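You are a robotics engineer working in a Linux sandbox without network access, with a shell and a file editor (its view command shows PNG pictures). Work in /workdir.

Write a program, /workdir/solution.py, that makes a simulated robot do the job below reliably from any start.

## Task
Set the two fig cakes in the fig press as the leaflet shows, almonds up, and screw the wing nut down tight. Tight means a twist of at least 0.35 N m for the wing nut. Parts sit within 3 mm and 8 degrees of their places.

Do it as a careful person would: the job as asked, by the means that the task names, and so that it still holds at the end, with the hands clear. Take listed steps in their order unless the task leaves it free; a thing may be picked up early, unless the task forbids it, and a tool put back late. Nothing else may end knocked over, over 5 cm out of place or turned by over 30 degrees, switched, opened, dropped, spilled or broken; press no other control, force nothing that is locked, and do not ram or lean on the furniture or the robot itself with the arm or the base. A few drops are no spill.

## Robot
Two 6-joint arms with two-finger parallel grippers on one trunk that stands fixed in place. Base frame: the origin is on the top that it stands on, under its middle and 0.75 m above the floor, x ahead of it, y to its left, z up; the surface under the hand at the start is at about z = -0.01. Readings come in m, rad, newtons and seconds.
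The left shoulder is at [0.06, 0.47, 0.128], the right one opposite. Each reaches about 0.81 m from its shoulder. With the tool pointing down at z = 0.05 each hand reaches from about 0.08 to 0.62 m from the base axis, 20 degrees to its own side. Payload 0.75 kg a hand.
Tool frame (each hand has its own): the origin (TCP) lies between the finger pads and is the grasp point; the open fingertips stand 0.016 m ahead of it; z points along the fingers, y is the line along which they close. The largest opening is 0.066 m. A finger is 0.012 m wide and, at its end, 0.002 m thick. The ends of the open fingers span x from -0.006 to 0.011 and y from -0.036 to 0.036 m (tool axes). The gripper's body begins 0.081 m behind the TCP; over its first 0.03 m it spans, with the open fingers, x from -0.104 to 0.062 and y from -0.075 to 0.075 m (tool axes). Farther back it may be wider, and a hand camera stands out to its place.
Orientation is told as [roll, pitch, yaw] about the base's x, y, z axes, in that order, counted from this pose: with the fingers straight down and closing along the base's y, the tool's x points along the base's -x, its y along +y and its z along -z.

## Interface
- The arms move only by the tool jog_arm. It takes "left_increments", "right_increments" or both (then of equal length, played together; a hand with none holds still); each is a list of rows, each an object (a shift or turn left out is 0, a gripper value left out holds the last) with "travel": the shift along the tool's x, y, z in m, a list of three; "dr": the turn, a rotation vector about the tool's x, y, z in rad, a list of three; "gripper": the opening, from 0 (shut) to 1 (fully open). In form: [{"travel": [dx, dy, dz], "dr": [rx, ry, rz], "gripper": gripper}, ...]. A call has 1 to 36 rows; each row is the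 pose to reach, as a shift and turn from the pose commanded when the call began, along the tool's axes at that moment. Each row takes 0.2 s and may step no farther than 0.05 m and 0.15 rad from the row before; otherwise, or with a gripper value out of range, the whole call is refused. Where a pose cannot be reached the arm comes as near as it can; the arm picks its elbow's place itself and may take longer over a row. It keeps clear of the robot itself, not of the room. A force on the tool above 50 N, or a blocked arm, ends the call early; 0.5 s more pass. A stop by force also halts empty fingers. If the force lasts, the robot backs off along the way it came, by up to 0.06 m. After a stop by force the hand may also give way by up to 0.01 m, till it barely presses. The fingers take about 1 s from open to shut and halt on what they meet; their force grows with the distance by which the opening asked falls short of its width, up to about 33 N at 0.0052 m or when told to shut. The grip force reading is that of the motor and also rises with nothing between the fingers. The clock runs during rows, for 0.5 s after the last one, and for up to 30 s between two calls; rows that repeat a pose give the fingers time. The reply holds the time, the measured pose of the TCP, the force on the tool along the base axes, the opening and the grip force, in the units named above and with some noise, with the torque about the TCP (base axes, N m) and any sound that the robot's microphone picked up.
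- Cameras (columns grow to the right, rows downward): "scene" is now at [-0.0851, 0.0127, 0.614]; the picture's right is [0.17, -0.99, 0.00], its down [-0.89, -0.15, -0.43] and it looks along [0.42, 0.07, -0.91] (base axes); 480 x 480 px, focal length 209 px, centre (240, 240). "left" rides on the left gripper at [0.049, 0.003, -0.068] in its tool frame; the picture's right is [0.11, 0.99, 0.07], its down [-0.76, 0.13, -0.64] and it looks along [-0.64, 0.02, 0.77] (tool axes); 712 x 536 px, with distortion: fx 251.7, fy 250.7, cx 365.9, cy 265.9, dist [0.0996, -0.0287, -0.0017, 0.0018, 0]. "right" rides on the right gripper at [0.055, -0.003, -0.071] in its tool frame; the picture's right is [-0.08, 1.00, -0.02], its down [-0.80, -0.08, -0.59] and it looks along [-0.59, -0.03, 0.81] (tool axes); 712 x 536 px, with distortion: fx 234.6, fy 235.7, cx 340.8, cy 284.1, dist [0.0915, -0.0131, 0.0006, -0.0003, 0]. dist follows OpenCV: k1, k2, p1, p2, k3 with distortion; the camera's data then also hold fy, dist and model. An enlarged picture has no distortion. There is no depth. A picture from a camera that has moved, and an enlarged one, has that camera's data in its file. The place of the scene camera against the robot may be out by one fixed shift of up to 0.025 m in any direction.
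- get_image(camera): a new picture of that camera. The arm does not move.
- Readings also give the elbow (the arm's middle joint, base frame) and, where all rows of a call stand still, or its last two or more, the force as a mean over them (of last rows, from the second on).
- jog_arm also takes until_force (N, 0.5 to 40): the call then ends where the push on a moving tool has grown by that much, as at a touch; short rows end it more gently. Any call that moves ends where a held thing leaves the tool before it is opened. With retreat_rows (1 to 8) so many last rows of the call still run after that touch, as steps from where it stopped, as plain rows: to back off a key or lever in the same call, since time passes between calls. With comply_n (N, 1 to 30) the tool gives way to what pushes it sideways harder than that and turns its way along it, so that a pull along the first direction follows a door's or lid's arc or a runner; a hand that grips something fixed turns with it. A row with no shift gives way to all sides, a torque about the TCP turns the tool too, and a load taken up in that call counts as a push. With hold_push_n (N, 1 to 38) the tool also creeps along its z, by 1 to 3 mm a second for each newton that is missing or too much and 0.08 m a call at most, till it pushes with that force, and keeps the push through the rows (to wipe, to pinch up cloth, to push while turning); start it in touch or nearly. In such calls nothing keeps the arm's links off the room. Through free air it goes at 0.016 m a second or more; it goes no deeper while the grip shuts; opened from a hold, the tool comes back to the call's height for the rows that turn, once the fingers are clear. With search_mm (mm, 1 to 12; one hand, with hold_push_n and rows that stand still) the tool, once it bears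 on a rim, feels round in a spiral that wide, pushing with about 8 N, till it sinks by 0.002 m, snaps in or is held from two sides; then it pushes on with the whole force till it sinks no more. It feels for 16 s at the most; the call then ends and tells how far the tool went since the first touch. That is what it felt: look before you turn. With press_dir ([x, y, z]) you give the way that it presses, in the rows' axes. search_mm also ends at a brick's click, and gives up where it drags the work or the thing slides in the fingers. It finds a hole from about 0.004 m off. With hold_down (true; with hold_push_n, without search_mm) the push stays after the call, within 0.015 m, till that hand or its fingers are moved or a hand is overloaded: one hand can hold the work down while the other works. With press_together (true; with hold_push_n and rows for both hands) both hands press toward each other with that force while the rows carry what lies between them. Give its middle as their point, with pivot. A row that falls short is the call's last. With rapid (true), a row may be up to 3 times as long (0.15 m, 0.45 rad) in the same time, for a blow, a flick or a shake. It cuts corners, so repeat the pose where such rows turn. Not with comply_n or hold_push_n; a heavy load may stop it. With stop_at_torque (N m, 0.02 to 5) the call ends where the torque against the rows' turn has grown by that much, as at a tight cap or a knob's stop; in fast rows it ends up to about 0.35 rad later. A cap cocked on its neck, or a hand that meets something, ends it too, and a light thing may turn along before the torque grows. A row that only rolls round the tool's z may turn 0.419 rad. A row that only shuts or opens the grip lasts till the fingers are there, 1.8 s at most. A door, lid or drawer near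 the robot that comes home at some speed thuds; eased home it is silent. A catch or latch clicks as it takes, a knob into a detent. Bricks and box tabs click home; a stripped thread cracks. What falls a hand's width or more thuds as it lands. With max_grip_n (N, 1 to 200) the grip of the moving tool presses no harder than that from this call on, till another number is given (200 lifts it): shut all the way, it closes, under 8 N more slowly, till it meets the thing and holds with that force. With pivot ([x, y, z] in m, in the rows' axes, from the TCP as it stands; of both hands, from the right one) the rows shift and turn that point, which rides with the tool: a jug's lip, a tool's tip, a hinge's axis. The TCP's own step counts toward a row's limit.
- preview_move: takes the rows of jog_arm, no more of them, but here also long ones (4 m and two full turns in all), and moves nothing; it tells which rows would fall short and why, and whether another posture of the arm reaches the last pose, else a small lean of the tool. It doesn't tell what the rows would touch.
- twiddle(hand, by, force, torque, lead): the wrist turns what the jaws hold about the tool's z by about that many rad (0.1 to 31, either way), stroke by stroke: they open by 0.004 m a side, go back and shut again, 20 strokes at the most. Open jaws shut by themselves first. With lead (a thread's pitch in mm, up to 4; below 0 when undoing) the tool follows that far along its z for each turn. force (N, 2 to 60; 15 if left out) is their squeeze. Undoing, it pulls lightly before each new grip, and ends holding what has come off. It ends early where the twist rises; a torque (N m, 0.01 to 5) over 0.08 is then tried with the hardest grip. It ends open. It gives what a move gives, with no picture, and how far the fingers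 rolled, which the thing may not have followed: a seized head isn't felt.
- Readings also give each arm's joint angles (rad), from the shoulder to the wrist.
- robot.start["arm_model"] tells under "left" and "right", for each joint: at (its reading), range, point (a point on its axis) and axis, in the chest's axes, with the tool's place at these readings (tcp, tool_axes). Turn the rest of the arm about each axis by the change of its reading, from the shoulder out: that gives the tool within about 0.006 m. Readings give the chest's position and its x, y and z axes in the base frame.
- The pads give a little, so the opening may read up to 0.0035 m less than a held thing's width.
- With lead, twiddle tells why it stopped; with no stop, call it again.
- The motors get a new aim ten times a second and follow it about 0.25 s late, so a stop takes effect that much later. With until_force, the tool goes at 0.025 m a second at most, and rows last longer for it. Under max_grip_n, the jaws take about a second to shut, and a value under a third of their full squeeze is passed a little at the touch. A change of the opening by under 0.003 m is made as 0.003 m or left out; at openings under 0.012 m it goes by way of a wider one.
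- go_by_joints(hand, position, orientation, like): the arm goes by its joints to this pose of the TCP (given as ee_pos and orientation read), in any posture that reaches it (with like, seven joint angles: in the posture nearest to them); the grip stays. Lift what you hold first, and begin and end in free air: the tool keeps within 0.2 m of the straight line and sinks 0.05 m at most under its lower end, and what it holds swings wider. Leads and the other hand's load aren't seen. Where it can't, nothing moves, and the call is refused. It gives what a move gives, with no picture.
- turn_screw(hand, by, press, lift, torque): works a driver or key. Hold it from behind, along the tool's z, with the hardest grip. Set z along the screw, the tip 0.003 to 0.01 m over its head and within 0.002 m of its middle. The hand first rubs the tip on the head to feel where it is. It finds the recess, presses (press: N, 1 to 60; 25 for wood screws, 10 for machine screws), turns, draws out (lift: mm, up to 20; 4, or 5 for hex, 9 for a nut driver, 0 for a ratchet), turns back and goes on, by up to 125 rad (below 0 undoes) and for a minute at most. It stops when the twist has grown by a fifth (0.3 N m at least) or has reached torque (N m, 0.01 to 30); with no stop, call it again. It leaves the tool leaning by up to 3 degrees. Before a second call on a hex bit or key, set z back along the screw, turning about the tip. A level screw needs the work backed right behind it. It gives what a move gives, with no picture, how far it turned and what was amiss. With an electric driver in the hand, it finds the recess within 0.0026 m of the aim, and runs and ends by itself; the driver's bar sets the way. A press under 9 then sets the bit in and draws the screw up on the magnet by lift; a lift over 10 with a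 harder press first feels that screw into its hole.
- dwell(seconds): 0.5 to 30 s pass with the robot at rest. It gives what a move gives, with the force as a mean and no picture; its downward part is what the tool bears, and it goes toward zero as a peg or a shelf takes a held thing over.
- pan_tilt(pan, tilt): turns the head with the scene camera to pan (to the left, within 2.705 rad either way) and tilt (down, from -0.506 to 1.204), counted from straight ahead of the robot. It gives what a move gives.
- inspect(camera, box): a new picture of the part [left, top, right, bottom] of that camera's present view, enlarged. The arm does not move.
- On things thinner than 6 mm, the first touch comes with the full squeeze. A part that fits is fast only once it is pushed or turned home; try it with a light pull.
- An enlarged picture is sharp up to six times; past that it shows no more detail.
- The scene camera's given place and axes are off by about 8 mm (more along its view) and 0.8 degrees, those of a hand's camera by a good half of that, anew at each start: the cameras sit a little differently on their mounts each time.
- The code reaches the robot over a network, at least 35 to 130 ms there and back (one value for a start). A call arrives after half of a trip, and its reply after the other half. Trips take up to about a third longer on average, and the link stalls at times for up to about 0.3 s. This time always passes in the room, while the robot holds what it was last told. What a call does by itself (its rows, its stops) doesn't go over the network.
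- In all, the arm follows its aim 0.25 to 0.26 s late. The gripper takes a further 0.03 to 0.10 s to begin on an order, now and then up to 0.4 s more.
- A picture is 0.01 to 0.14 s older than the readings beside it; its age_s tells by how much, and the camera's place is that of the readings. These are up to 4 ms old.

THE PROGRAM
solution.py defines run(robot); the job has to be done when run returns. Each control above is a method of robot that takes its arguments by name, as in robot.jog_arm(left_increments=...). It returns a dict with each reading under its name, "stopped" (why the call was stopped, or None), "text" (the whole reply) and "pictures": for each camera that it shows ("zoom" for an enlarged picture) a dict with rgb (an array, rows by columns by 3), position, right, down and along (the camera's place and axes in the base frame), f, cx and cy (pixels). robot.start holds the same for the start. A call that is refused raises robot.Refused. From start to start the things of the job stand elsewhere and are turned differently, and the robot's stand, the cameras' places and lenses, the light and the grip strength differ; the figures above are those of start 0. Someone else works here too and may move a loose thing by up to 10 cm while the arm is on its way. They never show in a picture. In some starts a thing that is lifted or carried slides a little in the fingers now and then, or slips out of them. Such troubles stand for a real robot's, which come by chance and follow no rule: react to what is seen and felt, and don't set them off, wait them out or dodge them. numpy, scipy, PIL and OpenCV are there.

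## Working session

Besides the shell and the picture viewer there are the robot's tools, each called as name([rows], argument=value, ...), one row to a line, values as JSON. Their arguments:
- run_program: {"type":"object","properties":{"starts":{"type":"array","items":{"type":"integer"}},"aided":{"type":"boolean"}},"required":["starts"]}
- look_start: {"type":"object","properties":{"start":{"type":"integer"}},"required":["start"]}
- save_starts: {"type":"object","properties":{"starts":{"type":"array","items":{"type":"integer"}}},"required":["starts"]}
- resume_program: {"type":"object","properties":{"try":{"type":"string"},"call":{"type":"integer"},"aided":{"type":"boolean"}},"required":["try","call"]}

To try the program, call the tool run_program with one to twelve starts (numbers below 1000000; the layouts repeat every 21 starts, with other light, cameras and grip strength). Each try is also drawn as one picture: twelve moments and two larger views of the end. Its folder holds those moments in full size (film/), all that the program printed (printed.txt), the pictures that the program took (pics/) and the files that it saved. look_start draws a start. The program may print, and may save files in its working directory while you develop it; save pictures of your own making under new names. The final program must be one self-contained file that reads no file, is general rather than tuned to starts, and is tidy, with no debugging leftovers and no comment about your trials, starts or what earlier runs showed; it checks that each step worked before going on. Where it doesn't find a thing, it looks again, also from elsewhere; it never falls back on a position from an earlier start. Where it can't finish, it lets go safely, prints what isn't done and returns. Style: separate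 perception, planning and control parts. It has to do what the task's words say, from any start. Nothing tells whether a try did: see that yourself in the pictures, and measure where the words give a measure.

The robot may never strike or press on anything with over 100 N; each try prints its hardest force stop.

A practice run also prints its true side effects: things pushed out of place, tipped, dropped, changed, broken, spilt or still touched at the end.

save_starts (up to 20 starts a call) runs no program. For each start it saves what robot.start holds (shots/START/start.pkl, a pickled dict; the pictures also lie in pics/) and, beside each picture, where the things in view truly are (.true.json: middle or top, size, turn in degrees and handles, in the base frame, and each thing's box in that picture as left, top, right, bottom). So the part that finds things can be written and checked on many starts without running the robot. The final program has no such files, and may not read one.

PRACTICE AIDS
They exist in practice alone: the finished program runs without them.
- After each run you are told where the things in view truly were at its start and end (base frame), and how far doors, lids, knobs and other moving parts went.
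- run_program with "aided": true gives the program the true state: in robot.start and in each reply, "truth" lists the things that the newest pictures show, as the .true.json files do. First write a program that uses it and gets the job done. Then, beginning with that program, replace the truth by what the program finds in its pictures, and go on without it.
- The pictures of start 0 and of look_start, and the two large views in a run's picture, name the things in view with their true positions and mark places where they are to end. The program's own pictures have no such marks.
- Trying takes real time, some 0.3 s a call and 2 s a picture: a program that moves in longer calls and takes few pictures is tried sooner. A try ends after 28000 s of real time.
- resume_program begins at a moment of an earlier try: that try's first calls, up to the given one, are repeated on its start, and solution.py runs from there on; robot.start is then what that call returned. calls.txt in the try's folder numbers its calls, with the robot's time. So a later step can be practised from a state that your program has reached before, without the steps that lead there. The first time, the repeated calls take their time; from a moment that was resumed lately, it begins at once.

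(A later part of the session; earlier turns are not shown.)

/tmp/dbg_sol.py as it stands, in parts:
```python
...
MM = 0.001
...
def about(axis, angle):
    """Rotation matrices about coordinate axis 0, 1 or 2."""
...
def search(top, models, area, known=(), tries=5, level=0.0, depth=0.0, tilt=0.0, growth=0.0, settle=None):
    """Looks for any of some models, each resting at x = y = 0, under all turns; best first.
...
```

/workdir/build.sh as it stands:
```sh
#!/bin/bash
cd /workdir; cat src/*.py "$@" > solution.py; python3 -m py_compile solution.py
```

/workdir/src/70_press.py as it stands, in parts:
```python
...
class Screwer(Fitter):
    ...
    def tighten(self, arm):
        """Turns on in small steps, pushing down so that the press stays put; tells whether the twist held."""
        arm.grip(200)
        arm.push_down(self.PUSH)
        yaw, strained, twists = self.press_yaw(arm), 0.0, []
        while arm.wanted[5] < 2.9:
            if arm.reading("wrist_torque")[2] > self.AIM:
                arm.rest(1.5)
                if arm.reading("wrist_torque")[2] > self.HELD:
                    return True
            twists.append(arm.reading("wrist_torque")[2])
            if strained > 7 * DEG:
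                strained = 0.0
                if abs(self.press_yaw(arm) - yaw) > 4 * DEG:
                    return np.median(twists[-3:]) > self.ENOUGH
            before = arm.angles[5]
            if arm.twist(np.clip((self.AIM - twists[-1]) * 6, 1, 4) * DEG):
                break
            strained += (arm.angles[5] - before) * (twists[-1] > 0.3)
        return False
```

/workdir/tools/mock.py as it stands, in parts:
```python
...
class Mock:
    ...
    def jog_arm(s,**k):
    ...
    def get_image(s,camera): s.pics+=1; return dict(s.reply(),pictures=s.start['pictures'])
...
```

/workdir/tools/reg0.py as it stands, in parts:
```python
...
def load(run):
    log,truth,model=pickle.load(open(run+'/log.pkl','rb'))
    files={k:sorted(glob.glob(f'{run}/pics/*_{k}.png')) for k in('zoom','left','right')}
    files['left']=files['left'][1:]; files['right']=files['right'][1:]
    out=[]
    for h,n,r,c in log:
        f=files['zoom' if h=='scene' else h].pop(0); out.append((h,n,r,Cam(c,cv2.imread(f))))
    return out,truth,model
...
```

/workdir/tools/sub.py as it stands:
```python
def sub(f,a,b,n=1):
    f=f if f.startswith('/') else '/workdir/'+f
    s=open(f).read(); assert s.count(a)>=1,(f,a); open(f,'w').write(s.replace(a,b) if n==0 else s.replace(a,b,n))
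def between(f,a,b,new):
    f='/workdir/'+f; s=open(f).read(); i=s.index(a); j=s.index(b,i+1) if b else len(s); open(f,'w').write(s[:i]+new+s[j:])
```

```bash
cd /workdir && ls runs/045_start337 | head; grep -v -E "^[0-9]+ [0-9.]+ s (jog_arm|inspect|dwell|get_image|go_by_joints|pan_tilt)$" runs/045_start337/calls.txt | head; cat runs/045_start337/printed.txt; ls runs/045_start337/pics | tail -40 | tr '\n' ' '; tail -190 runs/045_start337/calls.txt | awk '{printf "%s:%s:%s ", $1,$2,substr($4,1,1)}'
```

```text
calls.txt
film
film.png
pics
printed.txt
solution.py
Done: the press is assembled and its nut is tight.
847_zoom.json 847_zoom.png 850_zoom.json 850_zoom.png 853_zoom.json 853_zoom.png 856_zoom.json 856_zoom.png 885_zoom.json 885_zoom.png 888_zoom.json 888_zoom.png 890_zoom.json 890_zoom.png 893_zoom.json 893_zoom.png 896_zoom.json 896_zoom.png 899_zoom.json 899_zoom.png 918_zoom.json 918_zoom.png 919_zoom.json 919_zoom.png 922_zoom.json 922_zoom.png 925_zoom.json 925_zoom.png 928_zoom.json 928_zoom.png 955_zoom.json 955_zoom.png 958_zoom.json 958_zoom.png 962_zoom.json 962_zoom.png 965_zoom.json 965_zoom.png 988_zoom.json 988_zoom.png 967:1058.4:j 968:1064.2:j 969:1065.5:j 970:1067.1:j 971:1072.9:j 972:1073.9:d 973:1074.0:i 974:1075.6:j 975:1076.4:j 976:1077.2:j 977:1077.9:j 978:1080.7:j 979:1082.0:j 980:1087.8:j 981:1089.2:j 982:1090.7:j 983:1096.5:j 984:1097.5:d 985:1097.6:i 986:1099.2:j 987:1099.9:j 988:1102.7:j 989:1104.0:j 990:1109.9:j 991:1111.3:j 992:1112.8:j 993:1118.6:j 994:1119.7:d 995:1119.7:i 996:1121.3:j 997:1124.2:j 998:1125.6:j 999:1131.4:j 1000:1132.7:j 1001:1134.3:j 1002:1140.1:j 1003:1141.1:d 1004:1141.2:i 1005:1142.8:j 1006:1143.5:j 1007:1146.5:j 1008:1147.8:j 1009:1153.8:j 1010:1155.2:j 1011:1156.7:j 1012:1162.5:j 1013:1163.6:d 1014:1163.6:i 1015:1165.3:j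 1016:1166.0:j 1017:1166.8:j 1018:1167.6:j 1019:1170.3:j 1020:1171.7:j 1021:1177.5:j 1022:1178.8:j 1023:1180.4:j 1024:1186.2:j 1025:1187.2:d 1026:1187.3:i 1027:1188.9:j 1028:1189.7:j 1029:1190.5:j 1030:1193.4:j 1031:1194.8:j 1032:1200.5:j 1033:1201.9:j 1034:1203.5:j 1035:1209.2:j 1036:1210.3:d 1037:1210.3:i 1038:1211.9:j 1039:1212.7:j 1040:1213.5:j 1041:1214.2:j 1042:1217.2:j 1043:1218.5:j 1044:1226.4:j 1045:1227.8:j 1046:1229.1:j 1047:1230.2:d 1048:1230.2:i 1049:1231.6:j 1050:1232.4:j 1051:1233.1:j 1052:1233.9:j 1053:1234.6:j 1054:1235.4:j 1055:1236.5:d 1056:1236.5:i 1057:1237.4:j 1058:1238.1:j 1059:1238.9:j 1060:1240.2:j 1061:1241.2:d 1062:1241.3:i 1063:1242.1:j 1064:1242.9:j 1065:1243.8:j 1066:1244.5:j 1067:1245.3:j 1068:1246.1:j 1069:1246.9:j 1070:1247.6:j 1071:1248.4:j 1072:1249.2:j 1073:1249.9:j 1074:1250.8:j 1075:1251.6:j 1076:1252.3:j 1077:1253.1:j 1078:1253.9:j 1079:1255.3:j 1080:1256.7:j 1081:1258.5:j 1082:1259.2:j 1083:1260.0:j 1084:1260.9:j 1085:1261.9:j 1086:1263.1:j 1087:1268.9:j 1088:1274.4:j 1089:1275.5:d 1090:1275.5:i 1091:1277.1:j 1092:1278.2:d 1093:1278.2:i 1094:1284.3:j 1095:1285.0:j 1096:1286.0:j 1097:1286.8:j 1098:1287.5:j 1099:1288.3:j 1100:1289.1:j 1101:1289.8:j 1102:1290.6:j 1103:1291.4:j 1104:1292.1:j 1105:1292.9:j 1106:1293.7:j 1107:1296.4:j 1108:1297.8:j 1109:1298.9:j 1110:1300.3:j 1111:1301.7:j 1112:1302.7:d 1113:1302.8:i 1114:1303.6:j 1115:1304.4:j 1116:1305.1:j 1117:1305.9:j 1118:1307.0:d 1119:1307.0:i 1120:1307.9:j 1121:1308.6:j 1122:1309.4:j 1123:1310.2:j 1124:1310.9:j 1125:1311.7:j 1126:1313.8:d 1127:1314.5:j 1128:1315.3:j 1129:1316.0:j 1130:1317.1:d 1131:1317.2:i 1132:1318.0:j 1133:1318.8:j 1134:1319.5:j 1135:1320.3:j 1136:1321.0:j 1137:1321.8:j 1138:1323.9:d 1139:1325.8:j 1140:1327.1:j 1141:1328.7:j 1142:1329.4:j 1143:1330.2:j 1144:1331.2:j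 1145:1332.1:j 1146:1333.3:j 1147:1335.9:j 1148:1336.9:d 1149:1337.0:i 1150:1338.4:j 1151:1339.4:d 1152:1339.5:i 1153:1342.3:d 1154:1342.5:i 1155:1346.3:j 1156:1347.1:g 
```

View /workdir/runs/045_start337/film.png

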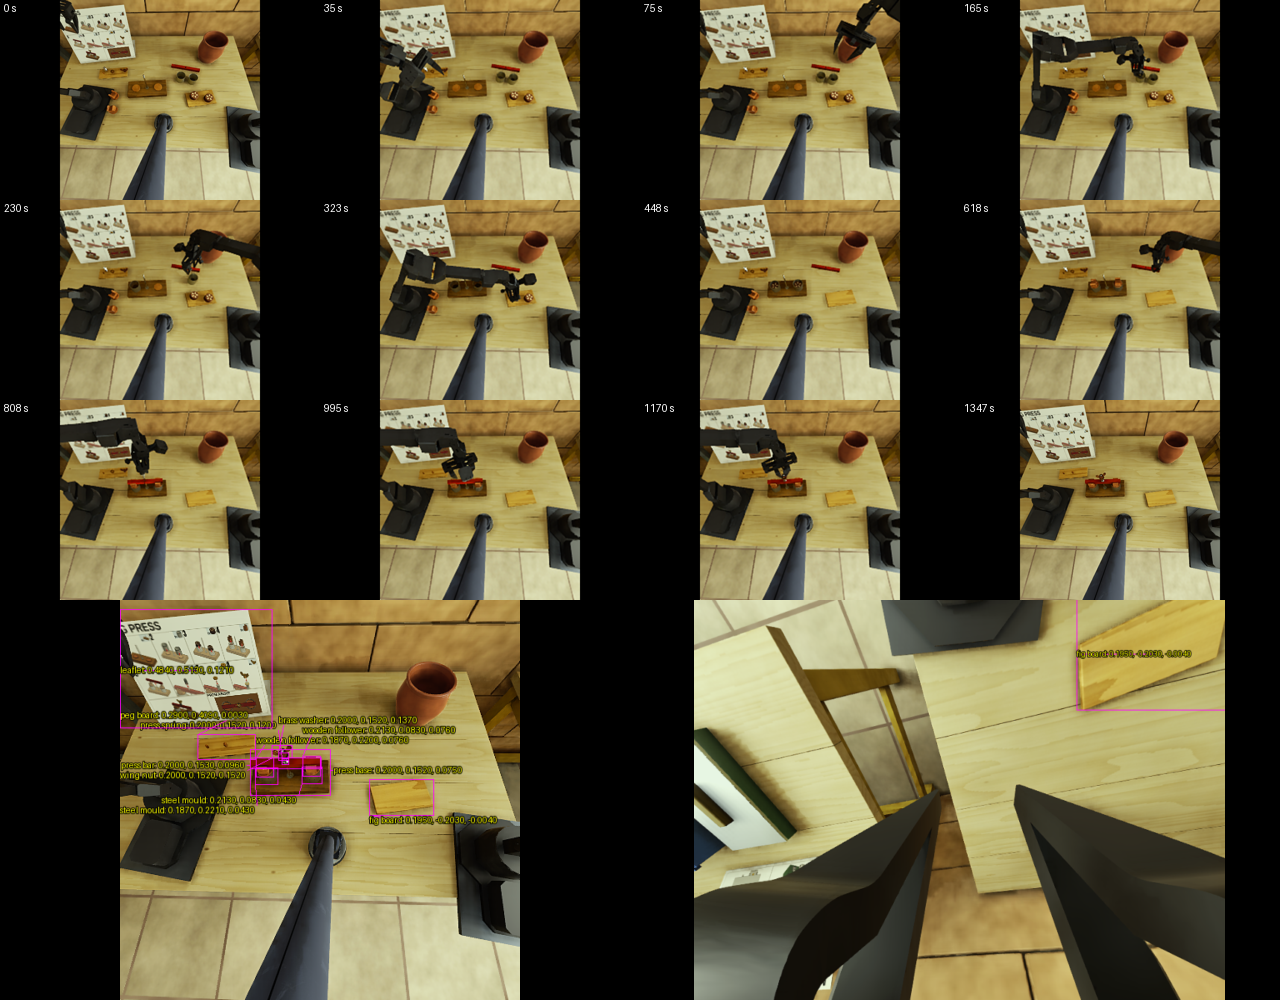

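```bash
cd /workdir && cat > solution.py <<'EOF'
import numpy as np
def show(r, tag):
    print(tag, 'pos', np.round(np.array(r['left_ee_pos'])*1000,1), 'q6 %.1f' % np.degrees(r['left_joint angles'][-1]), 'F', r['left_force'], 'T', r['left_wrist_torque'], 'w', r['left_grip_width'], r.get('stopped'))
def truth(robot):
    T = robot.get_image(camera='left')['truth']
    T = T if isinstance(T, list) else sum((v if isinstance(v, list) else v.get('things', []) for v in T.values() if isinstance(v, (list, dict))), [])
    print([(t['name'][-4:], t['centre'], t['yaw']) for t in T if t['name'] in ('wing nut', 'press base')])
def run(robot):
    r = robot.start; show(r, 'start'); truth(robot)
    for i in range(20):
        step = np.clip((0.95 - r['left_wrist_torque'][2]) * 6, 1, 4)
        r = robot.jog_arm(left_increments=[{'dr': [0, 0, float(np.radians(step))]}]); show(r, '%.1f' % step)
        if i % 6 == 5: truth(robot)
        if r['stopped'] or r['left_wrist_torque'][2] > 1.0: break
    truth(robot)
EOF
```

```text
(no output)
```

resume_program(try="045_start337", call=1062, aided=true)

```text
start 337: the program ran to its end; ended at 1252 s after 17 calls; force stops 0; side effects: fig washer is still touched; fig nut is still touched; picture: runs/046_start337/film.png
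truly, at the start (base frame, m): press base middle [0.202, 0.14, 0.075], turned -78.0 degrees; steel mould middle [0.314, -0.142, 0.015], turned -54.0 degrees; fig cake middle [0.196, -0.159, 0.015], turned 131.0 degrees; wooden follower middle [0.121, 0.34, 0.014], turned -106.0 degrees; steel mould middle [0.316, -0.063, 0.015], turned -68.0 degrees; fig cake middle [0.195, -0.246, 0.015], turned 70.0 degrees; wooden follower middle [0.03, 0.318, 0.014], turned 10.0 degrees; press bar middle [0.409, -0.091, 0.0], turned -93.0 degrees; press spring middle [0.303, 0.465, 0.014], turned 153.0 degrees; brass washer middle [0.291, 0.41, 0.014], turned -77.0 degrees; wing nut middle [0.319, 0.33, 0.012], turned 109.0 degrees; leaflet middle [0.484, 0.513, 0.121], turned -73.0 degrees; peg board middle [0.291, 0.41, 0.003], turned -75.0 degrees; stoneware crock middle [0.539, -0.238, 0.067], turned -89.0 degrees; fig board middle [0.195, -0.203, -0.004], turned -72.0 degrees
truly, at the end (base frame, m): press base middle [0.199, 0.151, 0.075], turned -78.0 degrees; steel mould middle [0.214, 0.081, 0.043], turned 135.0 degrees; wooden follower middle [0.185, 0.218, 0.076], turned -78.0 degrees; steel mould middle [0.185, 0.218, 0.043], turned -117.0 degrees; wooden follower middle [0.214, 0.081, 0.076], turned 102.0 degrees; press bar middle [0.2, 0.151, 0.095], turned -79.0 degrees; press spring middle [0.199, 0.151, 0.119], turned 107.0 degrees; brass washer middle [0.2, 0.151, 0.137], turned -117.0 degrees; wing nut middle [0.199, 0.151, 0.152], turned -40.0 degrees; peg board middle [0.29, 0.409, 0.003], turned -74.0 degrees; fig board middle [0.195, -0.203, -0.004], turned -72.0 degrees
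start pos [212.5 151.6 155.2] q6 -101.9 F [2.3, -9.9, 20.4] T [-0.07, -0.14, 0.16] w 0.0133 None
[('base', [0.203, 0.14, 0.075], -78.0), (' nut', [0.203, 0.14, 0.152], 25.0)]
4.0 pos [212.7 151.2 155.2] q6 -105.4 F [2.5, -8.7, 17.8] T [-0.07, -0.24, 0.17] w 0.0133 None
4.0 pos [212.5 151.1 155.2] q6 -109.3 F [0.4, -5.7, 17.7] T [-0.24, -0.15, 0.26] w 0.0131 None
4.0 pos [212.3 150.8 155.4] q6 -112.8 F [0.5, -6.0, 17.2] T [-0.18, -0.22, 0.26] w 0.0131 None
4.0 pos [212.1 150.7 155.4] q6 -117.2 F [1.7, -8.6, 17.6] T [-0.21, -0.14, 0.21] w 0.0131 None
4.0 pos [211.9 150.6 155.4] q6 -121.0 F [1.5, -6.7, 18.5] T [-0.21, -0.22, 0.21] w 0.0131 None
4.0 pos [212.  150.6 155.2] q6 -125.1 F [-0.2, -8.2, 17.2] T [-0.14, -0.23, 0.26] w 0.0129 None
[('base', [0.202, 0.143, 0.075], -78.0), (' nut', [0.202, 0.143, 0.152], 1.0)]
4.0 pos [211.7 150.5 155.2] q6 -129.2 F [1.9, -8.2, 18.0] T [-0.19, -0.21, 0.21] w 0.0129 None
4.0 pos [211.2 150.3 155.3] q6 -133.2 F [0.7, -8.3, 18.1] T [-0.19, -0.27, 0.2] w 0.0126 None
4.0 pos [210.8 150.2 155.3] q6 -137.1 F [-0.6, -6.3, 17.0] T [-0.3, -0.38, 0.16] w 0.0126 None
4.0 pos [210.3 149.7 155.2] q6 -141.2 F [2.1, -11.2, 18.7] T [0.15, -0.25, 0.18] w 0.0126 None
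4.0 pos [209.9 149.5 155.2] q6 -145.0 F [-1.7, -6.7, 17.8] T [-0.15, -0.33, 0.17] w 0.0126 None
4.0 pos [209.5 149.4 155.2] q6 -149.4 F [0.5, -9.8, 17.0] T [-0.14, -0.4, 0.16] w 0.0126 None
[('base', [0.201, 0.146, 0.075], -78.0), (' nut', [0.201, 0.146, 0.152], -24.0)]
4.0 pos [210.3 150.4 155. ] q6 -152.4 F [-0.5, 1.0, 2.6] T [-0.02, 0.19, 0.07] w 0.003 stopped in row 1 (left hand): the held thing left the tool; the commanded pose is now the measured one
[('base', [0.199, 0.151, 0.075], -78.0), (' nut', [0.199, 0.151, 0.152], -40.0)]
```

```bash
cd /workdir && ./build.sh; ls runs/045_start337/pics/*.png | sed 's/.*\///' | sort -n | tail -24 | tr '\n' ' '; python3 - <<'EOF'
import cv2, glob, os, numpy as np
P=sorted(glob.glob('/workdir/runs/045_start337/pics/*.png'),key=lambda f:int(os.path.basename(f).split('_')[0]))[-13:-4]
ims=[cv2.putText(cv2.resize((255*(cv2.imread(f)/255.)**0.7).astype(np.uint8),(440,330)),os.path.basename(f),(5,20),0,0.6,(0,255,0),2) for f in P]
cv2.imwrite('/tmp/v.png',np.vstack([np.hstack(ims[i:i+3]) for i in (0,3,6)]))
EOF
sed -n 1,93p src/10_parts.py
```

```text
958_zoom.png 962_zoom.png 965_zoom.png 988_zoom.png 1000_zoom.png 1013_zoom.png 1025_zoom.png 1037_zoom.png 1048_zoom.png 1057_zoom.png 1067_zoom.png 1080_zoom.png 1091_zoom.png 1102_zoom.png 1111_zoom.png 1117_zoom.png 1145_zoom.png 1148_zoom.png 1169_zoom.png 1175_zoom.png 1187_zoom.png 1205_zoom.png 1208_zoom.png 1210_zoom.png # ======================================================================================
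# The things of the job, drawn in mm at their nominal size, each with its foot at z = 0
# ======================================================================================

def mirrored(outline):
    return [np.array(outline) * (side, 1) for side in SIDES]


def oval(x, z, long, short):
    angles = np.arange(16) * np.pi / 8
    return np.column_stack([x + long * np.cos(angles), short * np.sin(angles), np.full(16, z)])


def leaflet_print():
    """Points on and around the leaflet's face, and whether there is white paper at each."""
    x, up = np.mgrid[-245:246:14, -35:340:14].reshape(2, -1)
    sheet, *drawings = [(left < x) & (x < right) & (low < up) & (up < high) for left, right, low, high in (
        (-210, 210, 0, 301), (23, 179, 13, 78), (-140, -62, 22, 72), (-183, -113, 193, 225), (-97, 60, 97, 115))]
    return np.column_stack([x, up * np.sin(28 * DEG), up * np.cos(28 * DEG)]), sheet & ~np.any(drawings, axis=0)


def boss(x):
    return [Drum((25.7, PLATE_TOP), (25.7, BOSS_TOP - 1.4), x=x, foot_shows=False),
            Drum((25.7, BOSS_TOP - 1.4), (24.6, BOSS_TOP), x=x, foot_shows=False)]


PLATE_TOP, BOSS_TOP, BOSS_X, BAR_TOP, STUD_TOP = 28, 34, 70, 114, 167.5
CAKE_WIDTH, CAKE_TOP, ALMOND_RING = 50, 26.2, 13.5
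STUD_TIP = [Drum((4, 148), (4, STUD_TOP - 3), foot_shows=False),
            Drum((4, STUD_TOP - 3), (2.7, STUD_TOP), foot_shows=False)]
ALMONDS = [line for axes in about(2, np.arange(5) * 72 * DEG)
           for line in loop(oval(ALMOND_RING, CAKE_TOP + 0.6, 5.8, 3.4) @ axes.T)]

BAR_HOLE = [Drum((4.7, 17.9), (4.7, 18), foot_shows=False)]
BAR_ENDS = [box((x - 0.05, x + 0.05), (-8, 8), (17.9, 18)) for x in 100 * SIDES]
PEGS = [Drum((3, 8), (3, 24)), Drum((4, 8), (4, 22), x=65)]

SHAPES = {
    "base": [box((-124.2, 124.2), (-54.4, 54.4), (0, PLATE_TOP - 2)), *boss(BOSS_X), *boss(-BOSS_X),
             Drum((11.1, PLATE_TOP), (11.1, 31), foot_shows=False),
             Drum((3.8, 31), (3.9, 148), foot_shows=False), *STUD_TIP],
    "mould": [Drum((29.4, 0), (29.4, 48), bore=27)],
    "cake": [Drum((25, 0), (25, 24)), Drum((25, 24), (23, CAKE_TOP), foot_shows=False, marks=ALMONDS)],
    "follower": [Drum((25.5, 0), (25.5, 17)), box((-15, 15), (-10.5, 10.5), (17, 34)),
                 *[extruded(cheek, 0, -15, 15) for cheek in mirrored(
                     [(10.4, 17), (19.9, 17), (19.9, 44.5), (18.4, 46), (11.9, 46), (10.4, 44.5)])]],
    "bar": [box((-100, 100), (-10, 10), (0, 18), loop(oval(0, 18, 4.7, 4.7)) + loop(oval(0, 0, 4.7, 4.7)))],
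    "spring": [Drum((8.7, 0), (8.7, 30), bore=4.7)],
    "washer": [Drum((13, 0), (13, 5), bore=4.5)],
    "nut": [Drum((10.3, 0), (9, 14.7), bore=4.3),
            *[extruded(wing, 1, -1.65, 1.65) for wing in mirrored(
                [(8, 3.2), (19.2, 5.5), (27, 16.7), (24.5, 26), (15.8, 26), (8, 11.3)])]],
    "peg board": [box((-100, 100), (-40, 40), (0, 8))],
    "fig board": [box((-85, 85), (-44.5, 44.5), (0, 10))],
    "crock": [Drum((62, 0), (86, 73)), Drum((86, 73), (74, 145), bore=64, foot_shows=False)],
    "leaflet": [extruded([(0, 0), (192, 0), (141.4, 266)], 0, -210, 210)],
}

# From afar, a spring on its side is known by its coils rather than by its outline.
COILS = [line for z in np.linspace(1.5, 28.5, 8) for line in loop(oval(0, z, 8.6, 8.6))]
LYING_SHAPES = {**SHAPES, "spring": [Drum((8.4, 0), (8.4, 30), bore=4.7, marks=COILS)]}

# The turn about its own z after which a thing looks the same again; 0 for round things.
PERIODS = {"base": np.pi, "mould": 0, "cake": 72 * DEG, "follower": np.pi, "bar": np.pi, "spring": 0,
           "washer": 0, "nut": np.pi, "peg board": np.pi, "fig board": np.pi, "crock": 0}


def finger_pieces(width, first, second):
    """Both fingers between two cuts, each given as x from, x to, inner y, outer y and z."""
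    def cut(side, x0, x1, inner, outer, z):
        return [(x, side * (width / MM / 2 + y), z)
                for x, y in ((x0, inner), (x1, inner), (x1, outer), (x0, outer))]

    return [Prism(cut(side, *first), cut(side, *second)) for side in SIDES]


OPENING = 66 * MM
FINGER_TIP, FINGER_KNUCKLE, FINGER_ROOT = (
    (-1.3, 8.7, 0, 0.2, 16), (-18.2, 17.6, 4.6, 23.6, -31), (-30, 33, 7.8, 25.5, -64))
HAND_BODY = [box((-36, 20), (-74, 74), (-100, -64)), box((-108, -36), (-25, 25), (-135, -81)),
             Drum((42, -230), (42, -100))]
HAND_CAMERA = box((40, 64), (-12, 12), (-95, -64))
ARM_FOOT = [box((-160, 106), (-110, 110), (-10, -4)), Drum((108, 0), (108, 76)), Drum((80, 0), (80, 95)),
            Drum((58, 0), (58, 170)), box((-160, 0), (-55, 55), (0, 75))]
MAST = [Drum((52, -10), (52, 50)), extruded([(35, 0), (-130, 600), (-200, 600), (-35, 0)], 1, -35, 35)]
ROBOT_BODY = [Thing("robot", ARM_FOOT, pose((0.06, y, 0))) for y in 0.47 * SIDES] + [Thing("robot", MAST, pose())]


def hand_shape(width):
    return (finger_pieces(width, FINGER_TIP, FINGER_KNUCKLE)
            + finger_pieces(width, FINGER_KNUCKLE, FINGER_ROOT) + HAND_BODY)
```

View /tmp/v.png

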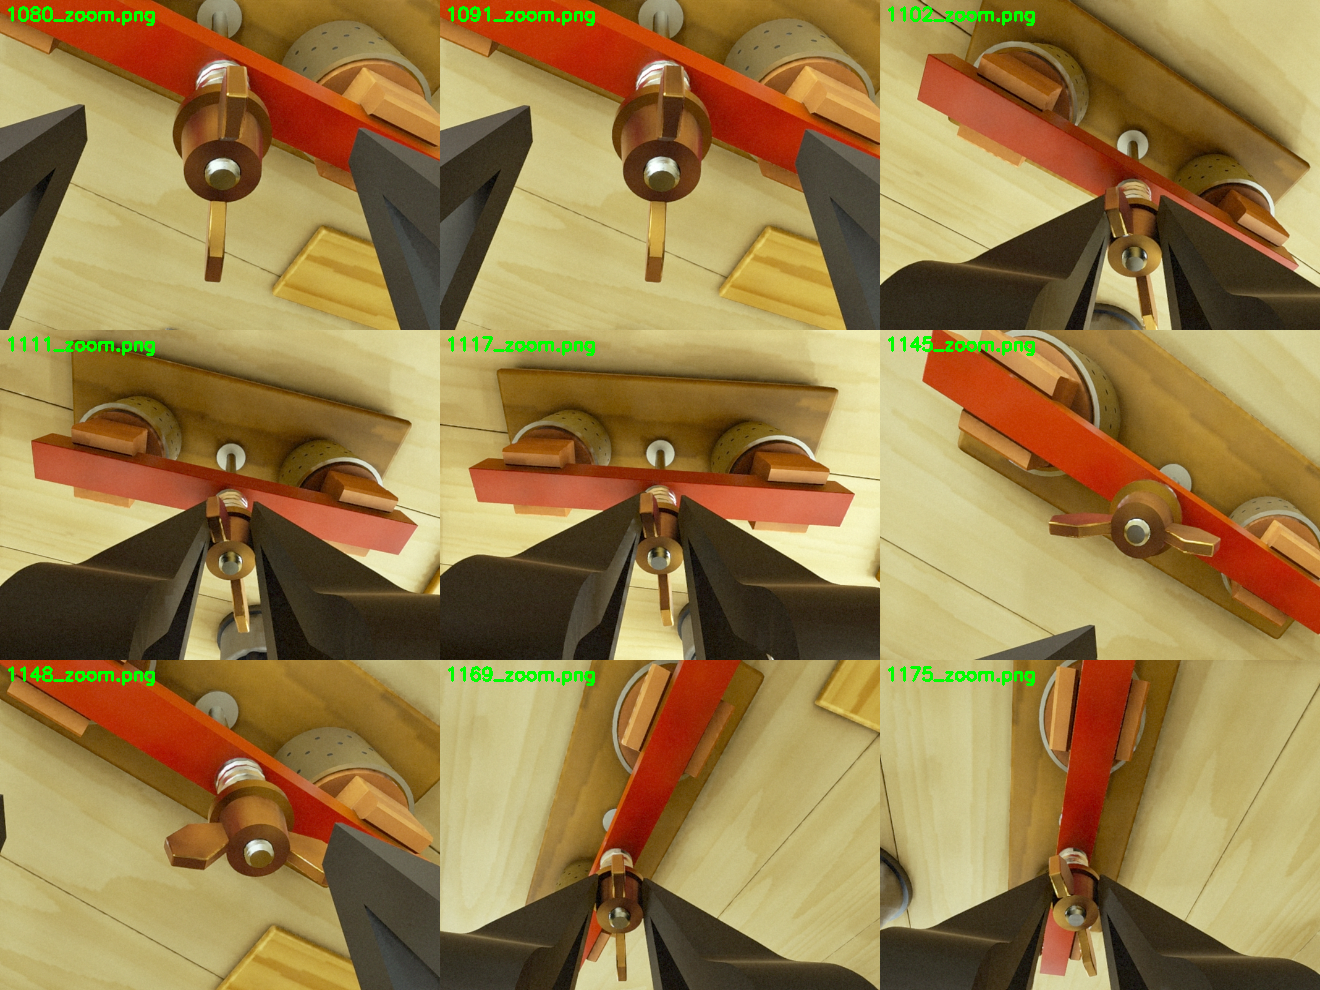

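```bash
cd /workdir && python3 - <<'EOF'
import glob,re
for f in sorted(glob.glob('runs/03[3-9]_*/out.txt')+glob.glob('runs/042_*/out.txt')):
    L=open(f).read().split('\n')
    sc=[re.search(r'scale ([\d.]+)',l).group(1) for l in L if 'prepare ->' in l]
    out=[];cur=[];rd=[]
    for l in L:
        m=re.search(r'twist -> .* Fz (-?\d+) Tz (-?[\d.]+) w ([\d.]+)',l)
        if m:
            ind=len(l[4:])-len(l[4:].lstrip())
            cur.append((float(m.group(3)),float(m.group(2)),ind))
        if 'tighten ->' in l and cur:
            d=max(c[2] for c in cur); t=[c for c in cur if c[2]==d]; r=[c[0] for c in cur if c[2]<d and c[0]<30]
            out.append('rd %.1f-%.1f last %.1f| n%d w %.1f>%.1f %s'%(min(r or [0]),max(r or [0]),(r or [0])[-1],len(t),t[0][0],t[-1][0],l.split()[-1][0])); cur=[]
    if out: print(f.split('/')[1][:3]+f.split('/')[1][9:].rjust(4),sc[:1][0],' ; '.join(out))
EOF
```

```text
033 105 1.010 rd 18.7-19.3 last 18.9| n52 w 18.9>18.9 T
033 107 0.926 rd 16.4-17.5 last 17.5| n38 w 17.5>17.8 T
033 108 1.018 rd 18.8-19.5 last 18.8| n43 w 18.5>18.5 T
033 110 0.989 rd 18.1-18.4 last 18.2| n39 w 18.1>18.0 T
033 113 0.944 rd 17.4-18.5 last 18.5| n49 w 18.2>18.2 F ; rd 17.9-17.9 last 17.9| n10 w 17.8>17.7 T
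033 115 1.072 rd 19.2-19.9 last 19.6| n51 w 19.2>19.9 T
033 117 1.035 rd 18.9-19.2 last 18.9| n49 w 19.0>20.2 T
033 123 0.934 rd 16.8-17.5 last 17.1| n37 w 17.1>17.5 T
033 124 0.987 rd 17.9-18.9 last 18.9| n19 w 18.7>18.6 T
033  20 1.049 rd 19.0-19.6 last 19.3| n47 w 19.3>19.3 T
034  64 0.994 rd 18.2-18.7 last 18.5| n31 w 18.7>17.4 T
034  70 1.039 rd 18.9-19.6 last 18.9| n34 w 18.9>18.7 T ; rd 19.4-19.4 last 19.4| n20 w 19.4>21.4 T ; rd 19.4-19.4 last 19.4| n11 w 19.4>19.2 T ; rd 19.4-19.4 last 19.4| n11 w 19.4>19.4 T ; rd 19.2-19.2 last 19.2| n11 w 19.0>19.2 T ; rd 19.4-19.4 last 19.4| n11 w 19.2>19.4 T ; rd 19.4-19.4 last 19.4| n10 w 19.4>19.0 T ; rd 19.7-19.7 last 19.7| n12 w 19.6>19.4 T ; rd 19.6-19.6 last 19.6| n12 w 19.6>19.4 T ; rd 19.4-19.4 last 19.4| n12 w 19.2>19.4 T ; rd 19.2-19.2 last 19.2| n10 w 19.0>18.9 T ; rd 19.4-19.4 last 19.4| n11 w 19.2>19.4 T ; rd 19.4-19.4 last 19.4| n11 w 19.2>19.4 T ; rd 19.2-19.2 last 19.2| n11 w 19.0>19.0 T ; rd 19.6-19.6 last 19.6| n11 w 19.6>19.4 T ; rd 19.4-19.4 last 19.4| n11 w 19.4>19.4 T ; rd 19.6-19.6 last 19.6| n16 w 19.6>21.1 T ; rd 19.4-19.4 last 19.4| n10 w 19.2>19.0 T ; rd 19.4-19.4 last 19.4| n10 w 19.4>19.0 T ; rd 18.9-18.9 last 18.9| n10 w 18.9>18.4 T ; rd 19.7-19.7 last 19.7| n10 w 19.6>18.0 T ; rd 19.6-19.6 last 19.6| n12 w 19.6>20.2 T
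034  79 1.074 rd 19.6-20.3 last 19.9| n31 w 19.9>19.9 T
034  85 1.002 rd 18.4-18.9 last 18.4| n33 w 18.2>17.9 T
034  90 1.003 rd 18.4-19.6 last 18.4| n36 w 18.9>17.9 T
036 131 0.994 rd 17.6-18.4 last 18.0| n43 w 18.0>18.7 T
036 135 1.008 rd 18.0-18.8 last 18.0| n35 w 17.6>17.2 T
036 139 1.008 rd 18.4-18.8 last 18.6| n48 w 18.4>19.2 T
036 146 1.040 rd 18.9-19.5 last 19.1| n33 w 19.1>21.0 F ; rd 19.3-19.3 last 19.3| n22 w 19.3>19.7 T
036 217 1.042 rd 18.9-19.7 last 19.2| n43 w 18.9>19.2 T
036  67 0.981 rd 18.0-18.9 last 18.0| n45 w 18.3>18.0 T
036  98 0.973 rd 17.5-18.2 last 17.7| n24 w 17.7>18.5 F ; rd 18.0-18.0 last 18.0| n17 w 18.0>18.0 T
037 142 1.075 rd 19.9-20.4 last 19.9| n40 w 19.7>19.7 T
037 150 1.021 rd 18.6-19.6 last 18.8| n34 w 18.6>17.6 T
037 152 0.996 rd 17.9-18.3 last 17.9| n35 w 17.9>17.9 T
037 154 1.037 rd 18.8-19.5 last 19.1| n42 w 19.1>19.1 T
037 157 1.069 rd 19.8-20.5 last 20.1| n55 w 19.8>21.5 T
037 163 1.076 rd 19.8-21.0 last 19.9| n37 w 20.3>19.9 T
037  48 1.011 rd 18.4-19.7 last 18.4| n35 w 18.0>18.0 T
037  70 1.040 rd 18.9-19.4 last 19.0| n36 w 19.0>19.0 TTraceback (most recent call last):
  File "<stdin>", line 14, in <module>
IndexError: list index out of range
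```

```bash
cd /workdir && python3 - <<'EOF'
exec(open('tools/sub.py').read())
sub('src/70_press.py','''        """Turns on in small steps, pushing down so that the press stays put; tells whether the twist held."""
''','''        """Turns on in small steps, pushing down so that the press stays put; tells whether the twist held.

        It gives up once the hub slides off the pads, since the nut would then drag the press about.
        """
''')
sub('src/70_press.py','''        while arm.wanted[5] < 2.9:
''','''        while arm.wanted[5] < 2.9 and arm.width > 15.5 * MM * self.world.scale:
''')
EOF
./build.sh && python3 tools/lint.py
python3 - <<'EOF'
import cv2, glob, os, numpy as np, json
P=sorted(glob.glob('/workdir/runs/045_start321/pics/*.png'),key=lambda f:int(os.path.basename(f).split('_')[0]))
sc=[json.load(open(f[:-4]+'.json'))['position'][2]>0.55 for f in P]
k=[i for i in range(60,len(P)-8) if all(sc[i:i+8]) and not sc[i-1]]
print(k,len(P))
i=k[0]; H=[f for f,s in zip(P[:i],sc) if not s][-6:]+[f for f,s in zip(P[i:],sc[i:]) if not s][:3]
ims=[cv2.putText(cv2.resize((255*(cv2.imread(f)/255.)**0.7).astype(np.uint8),(400,300)),os.path.basename(f),(5,20),0,0.6,(0,255,0),2) for f in H]
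cv2.imwrite('/tmp/v.png',np.vstack([np.hstack(ims[i:i+3]) for i in (0,3,6)]))
EOF
```

```text
lines 2662 long []
[190] 253
```

View /tmp/v.png

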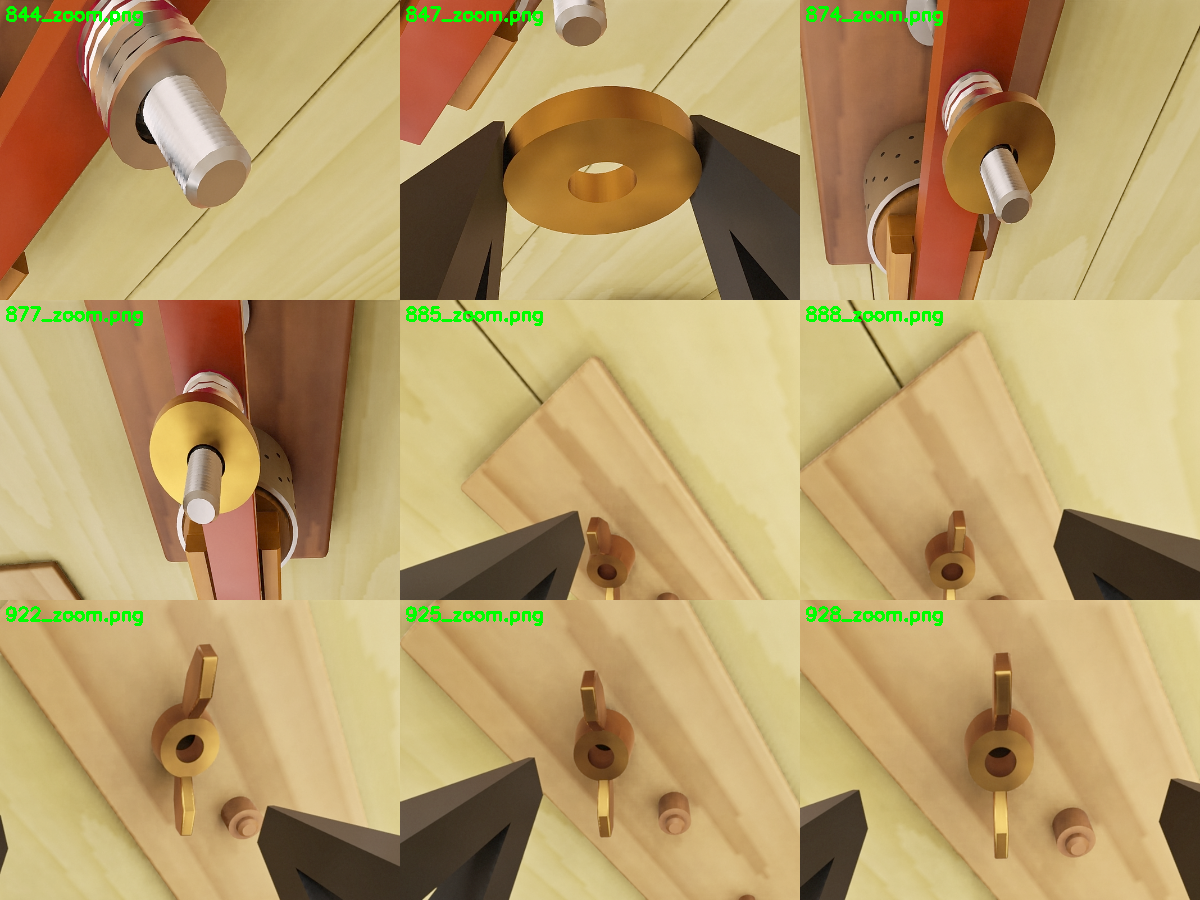

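```bash
cd /workdir && ./build.sh && python3 tools/lint.py && cp -r src src_bak_047 && sed -n 1,40p solution.py && grep -n -i -E "open\(|imread|imwrite|pickle|truth|debug|trial|start [0-9]|earlier run|TODO|print\(" solution.py; grep -n "^ *#" solution.py | grep -v "====" | cut -c1-170
```

```text
lines 2662 long []
"""Assembles the fig press: moulds, cakes, followers, bar, spring, washer and wing nut.

The file has five parts: geometry, perception, planning, control and the job itself.
Lengths are in m, angles in rad; a pose is a 4 x 4 matrix in the base frame.
"""
import copy
import itertools
from dataclasses import dataclass, field, replace
from functools import cached_property, lru_cache

import cv2
import numpy as np
from scipy.optimize import least_squares
from scipy.spatial.transform import Rotation

MM = 0.001
DEG = np.pi / 180
HANDS = ("left", "right")
SIDES = np.array([1, -1])
UP = np.array([0.0, 0.0, 1.0])
LEVEL = np.array([1.0, 1.0, 0.0])
TOOL_DOWN = np.diag([-1.0, 1.0, -1.0])


class Trouble(Exception):
    """A step did not work out; it may be tried again after a new look."""


# ======================================================================================
# Geometry
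# ======================================================================================

def unit(v):
    return v / (np.linalg.norm(v, axis=-1, keepdims=True) + 1e-12)


def wrap(angle, period=2 * np.pi):
    return (angle + period / 2) % period - period / 2


320:def leaflet_print():
929:def search_print(view, model, points, white, area):
1073:        leaflet = search_print(whole_view, self.resting("leaflet"), *leaflet_print(), self.BACK_AREA)
2634:                print(f"Setback: {trouble}.")
2646:            print(f"The hands may not be clear: {trouble}.")
2648:            print(f"Not done: a {place.kind} is not in the press.")
2650:            print("Not done: the nut is not tight.")
2652:            print("Not done: the nut holds the twist, but is not seen down on the washer.")
2654:            print("Done: the press is assembled and its nut is tight.")
30:# Geometry
308:# The things of the job, drawn in mm at their nominal size, each with its foot at z = 0
365:# From afar, a spring on its side is known by its coils rather than by its outline.
369:# The turn about its own z after which a thing looks the same again; 0 for round things.
401:# Perception: pictures and self-calibration
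671:# Perception: fitting a shape to the edges in pictures
839:# Perception: searching the table for a thing
954:# Perception: what stands where
957:# Turns (axis, angle) that take a part from upright to the other ways in which it can lie, or lean.
963:# The order in which parts are looked for, and how high over the table they are kept (mm).
1235:# Planning
1676:# The places in the leaflet's order. The nut's is where its thread takes.
1696:# Control: one arm
1948:# Control: taking pictures
2024:# Control: looking at, taking and leaving parts
2291:# Control: putting parts into the press
2297:    # An error of the pictures comes again at the next try, so after each miss the aim is shifted (tool axes).
2373:    # Readings of the twist, in N m. They take in the wrist's own friction, and the stack under
2374:    # the nut settles, so they lie well over the twist that counts as tight.
2480:# The job
2483:# A picture or a pose that is of no use may also show as an error of the numerical libraries.
```

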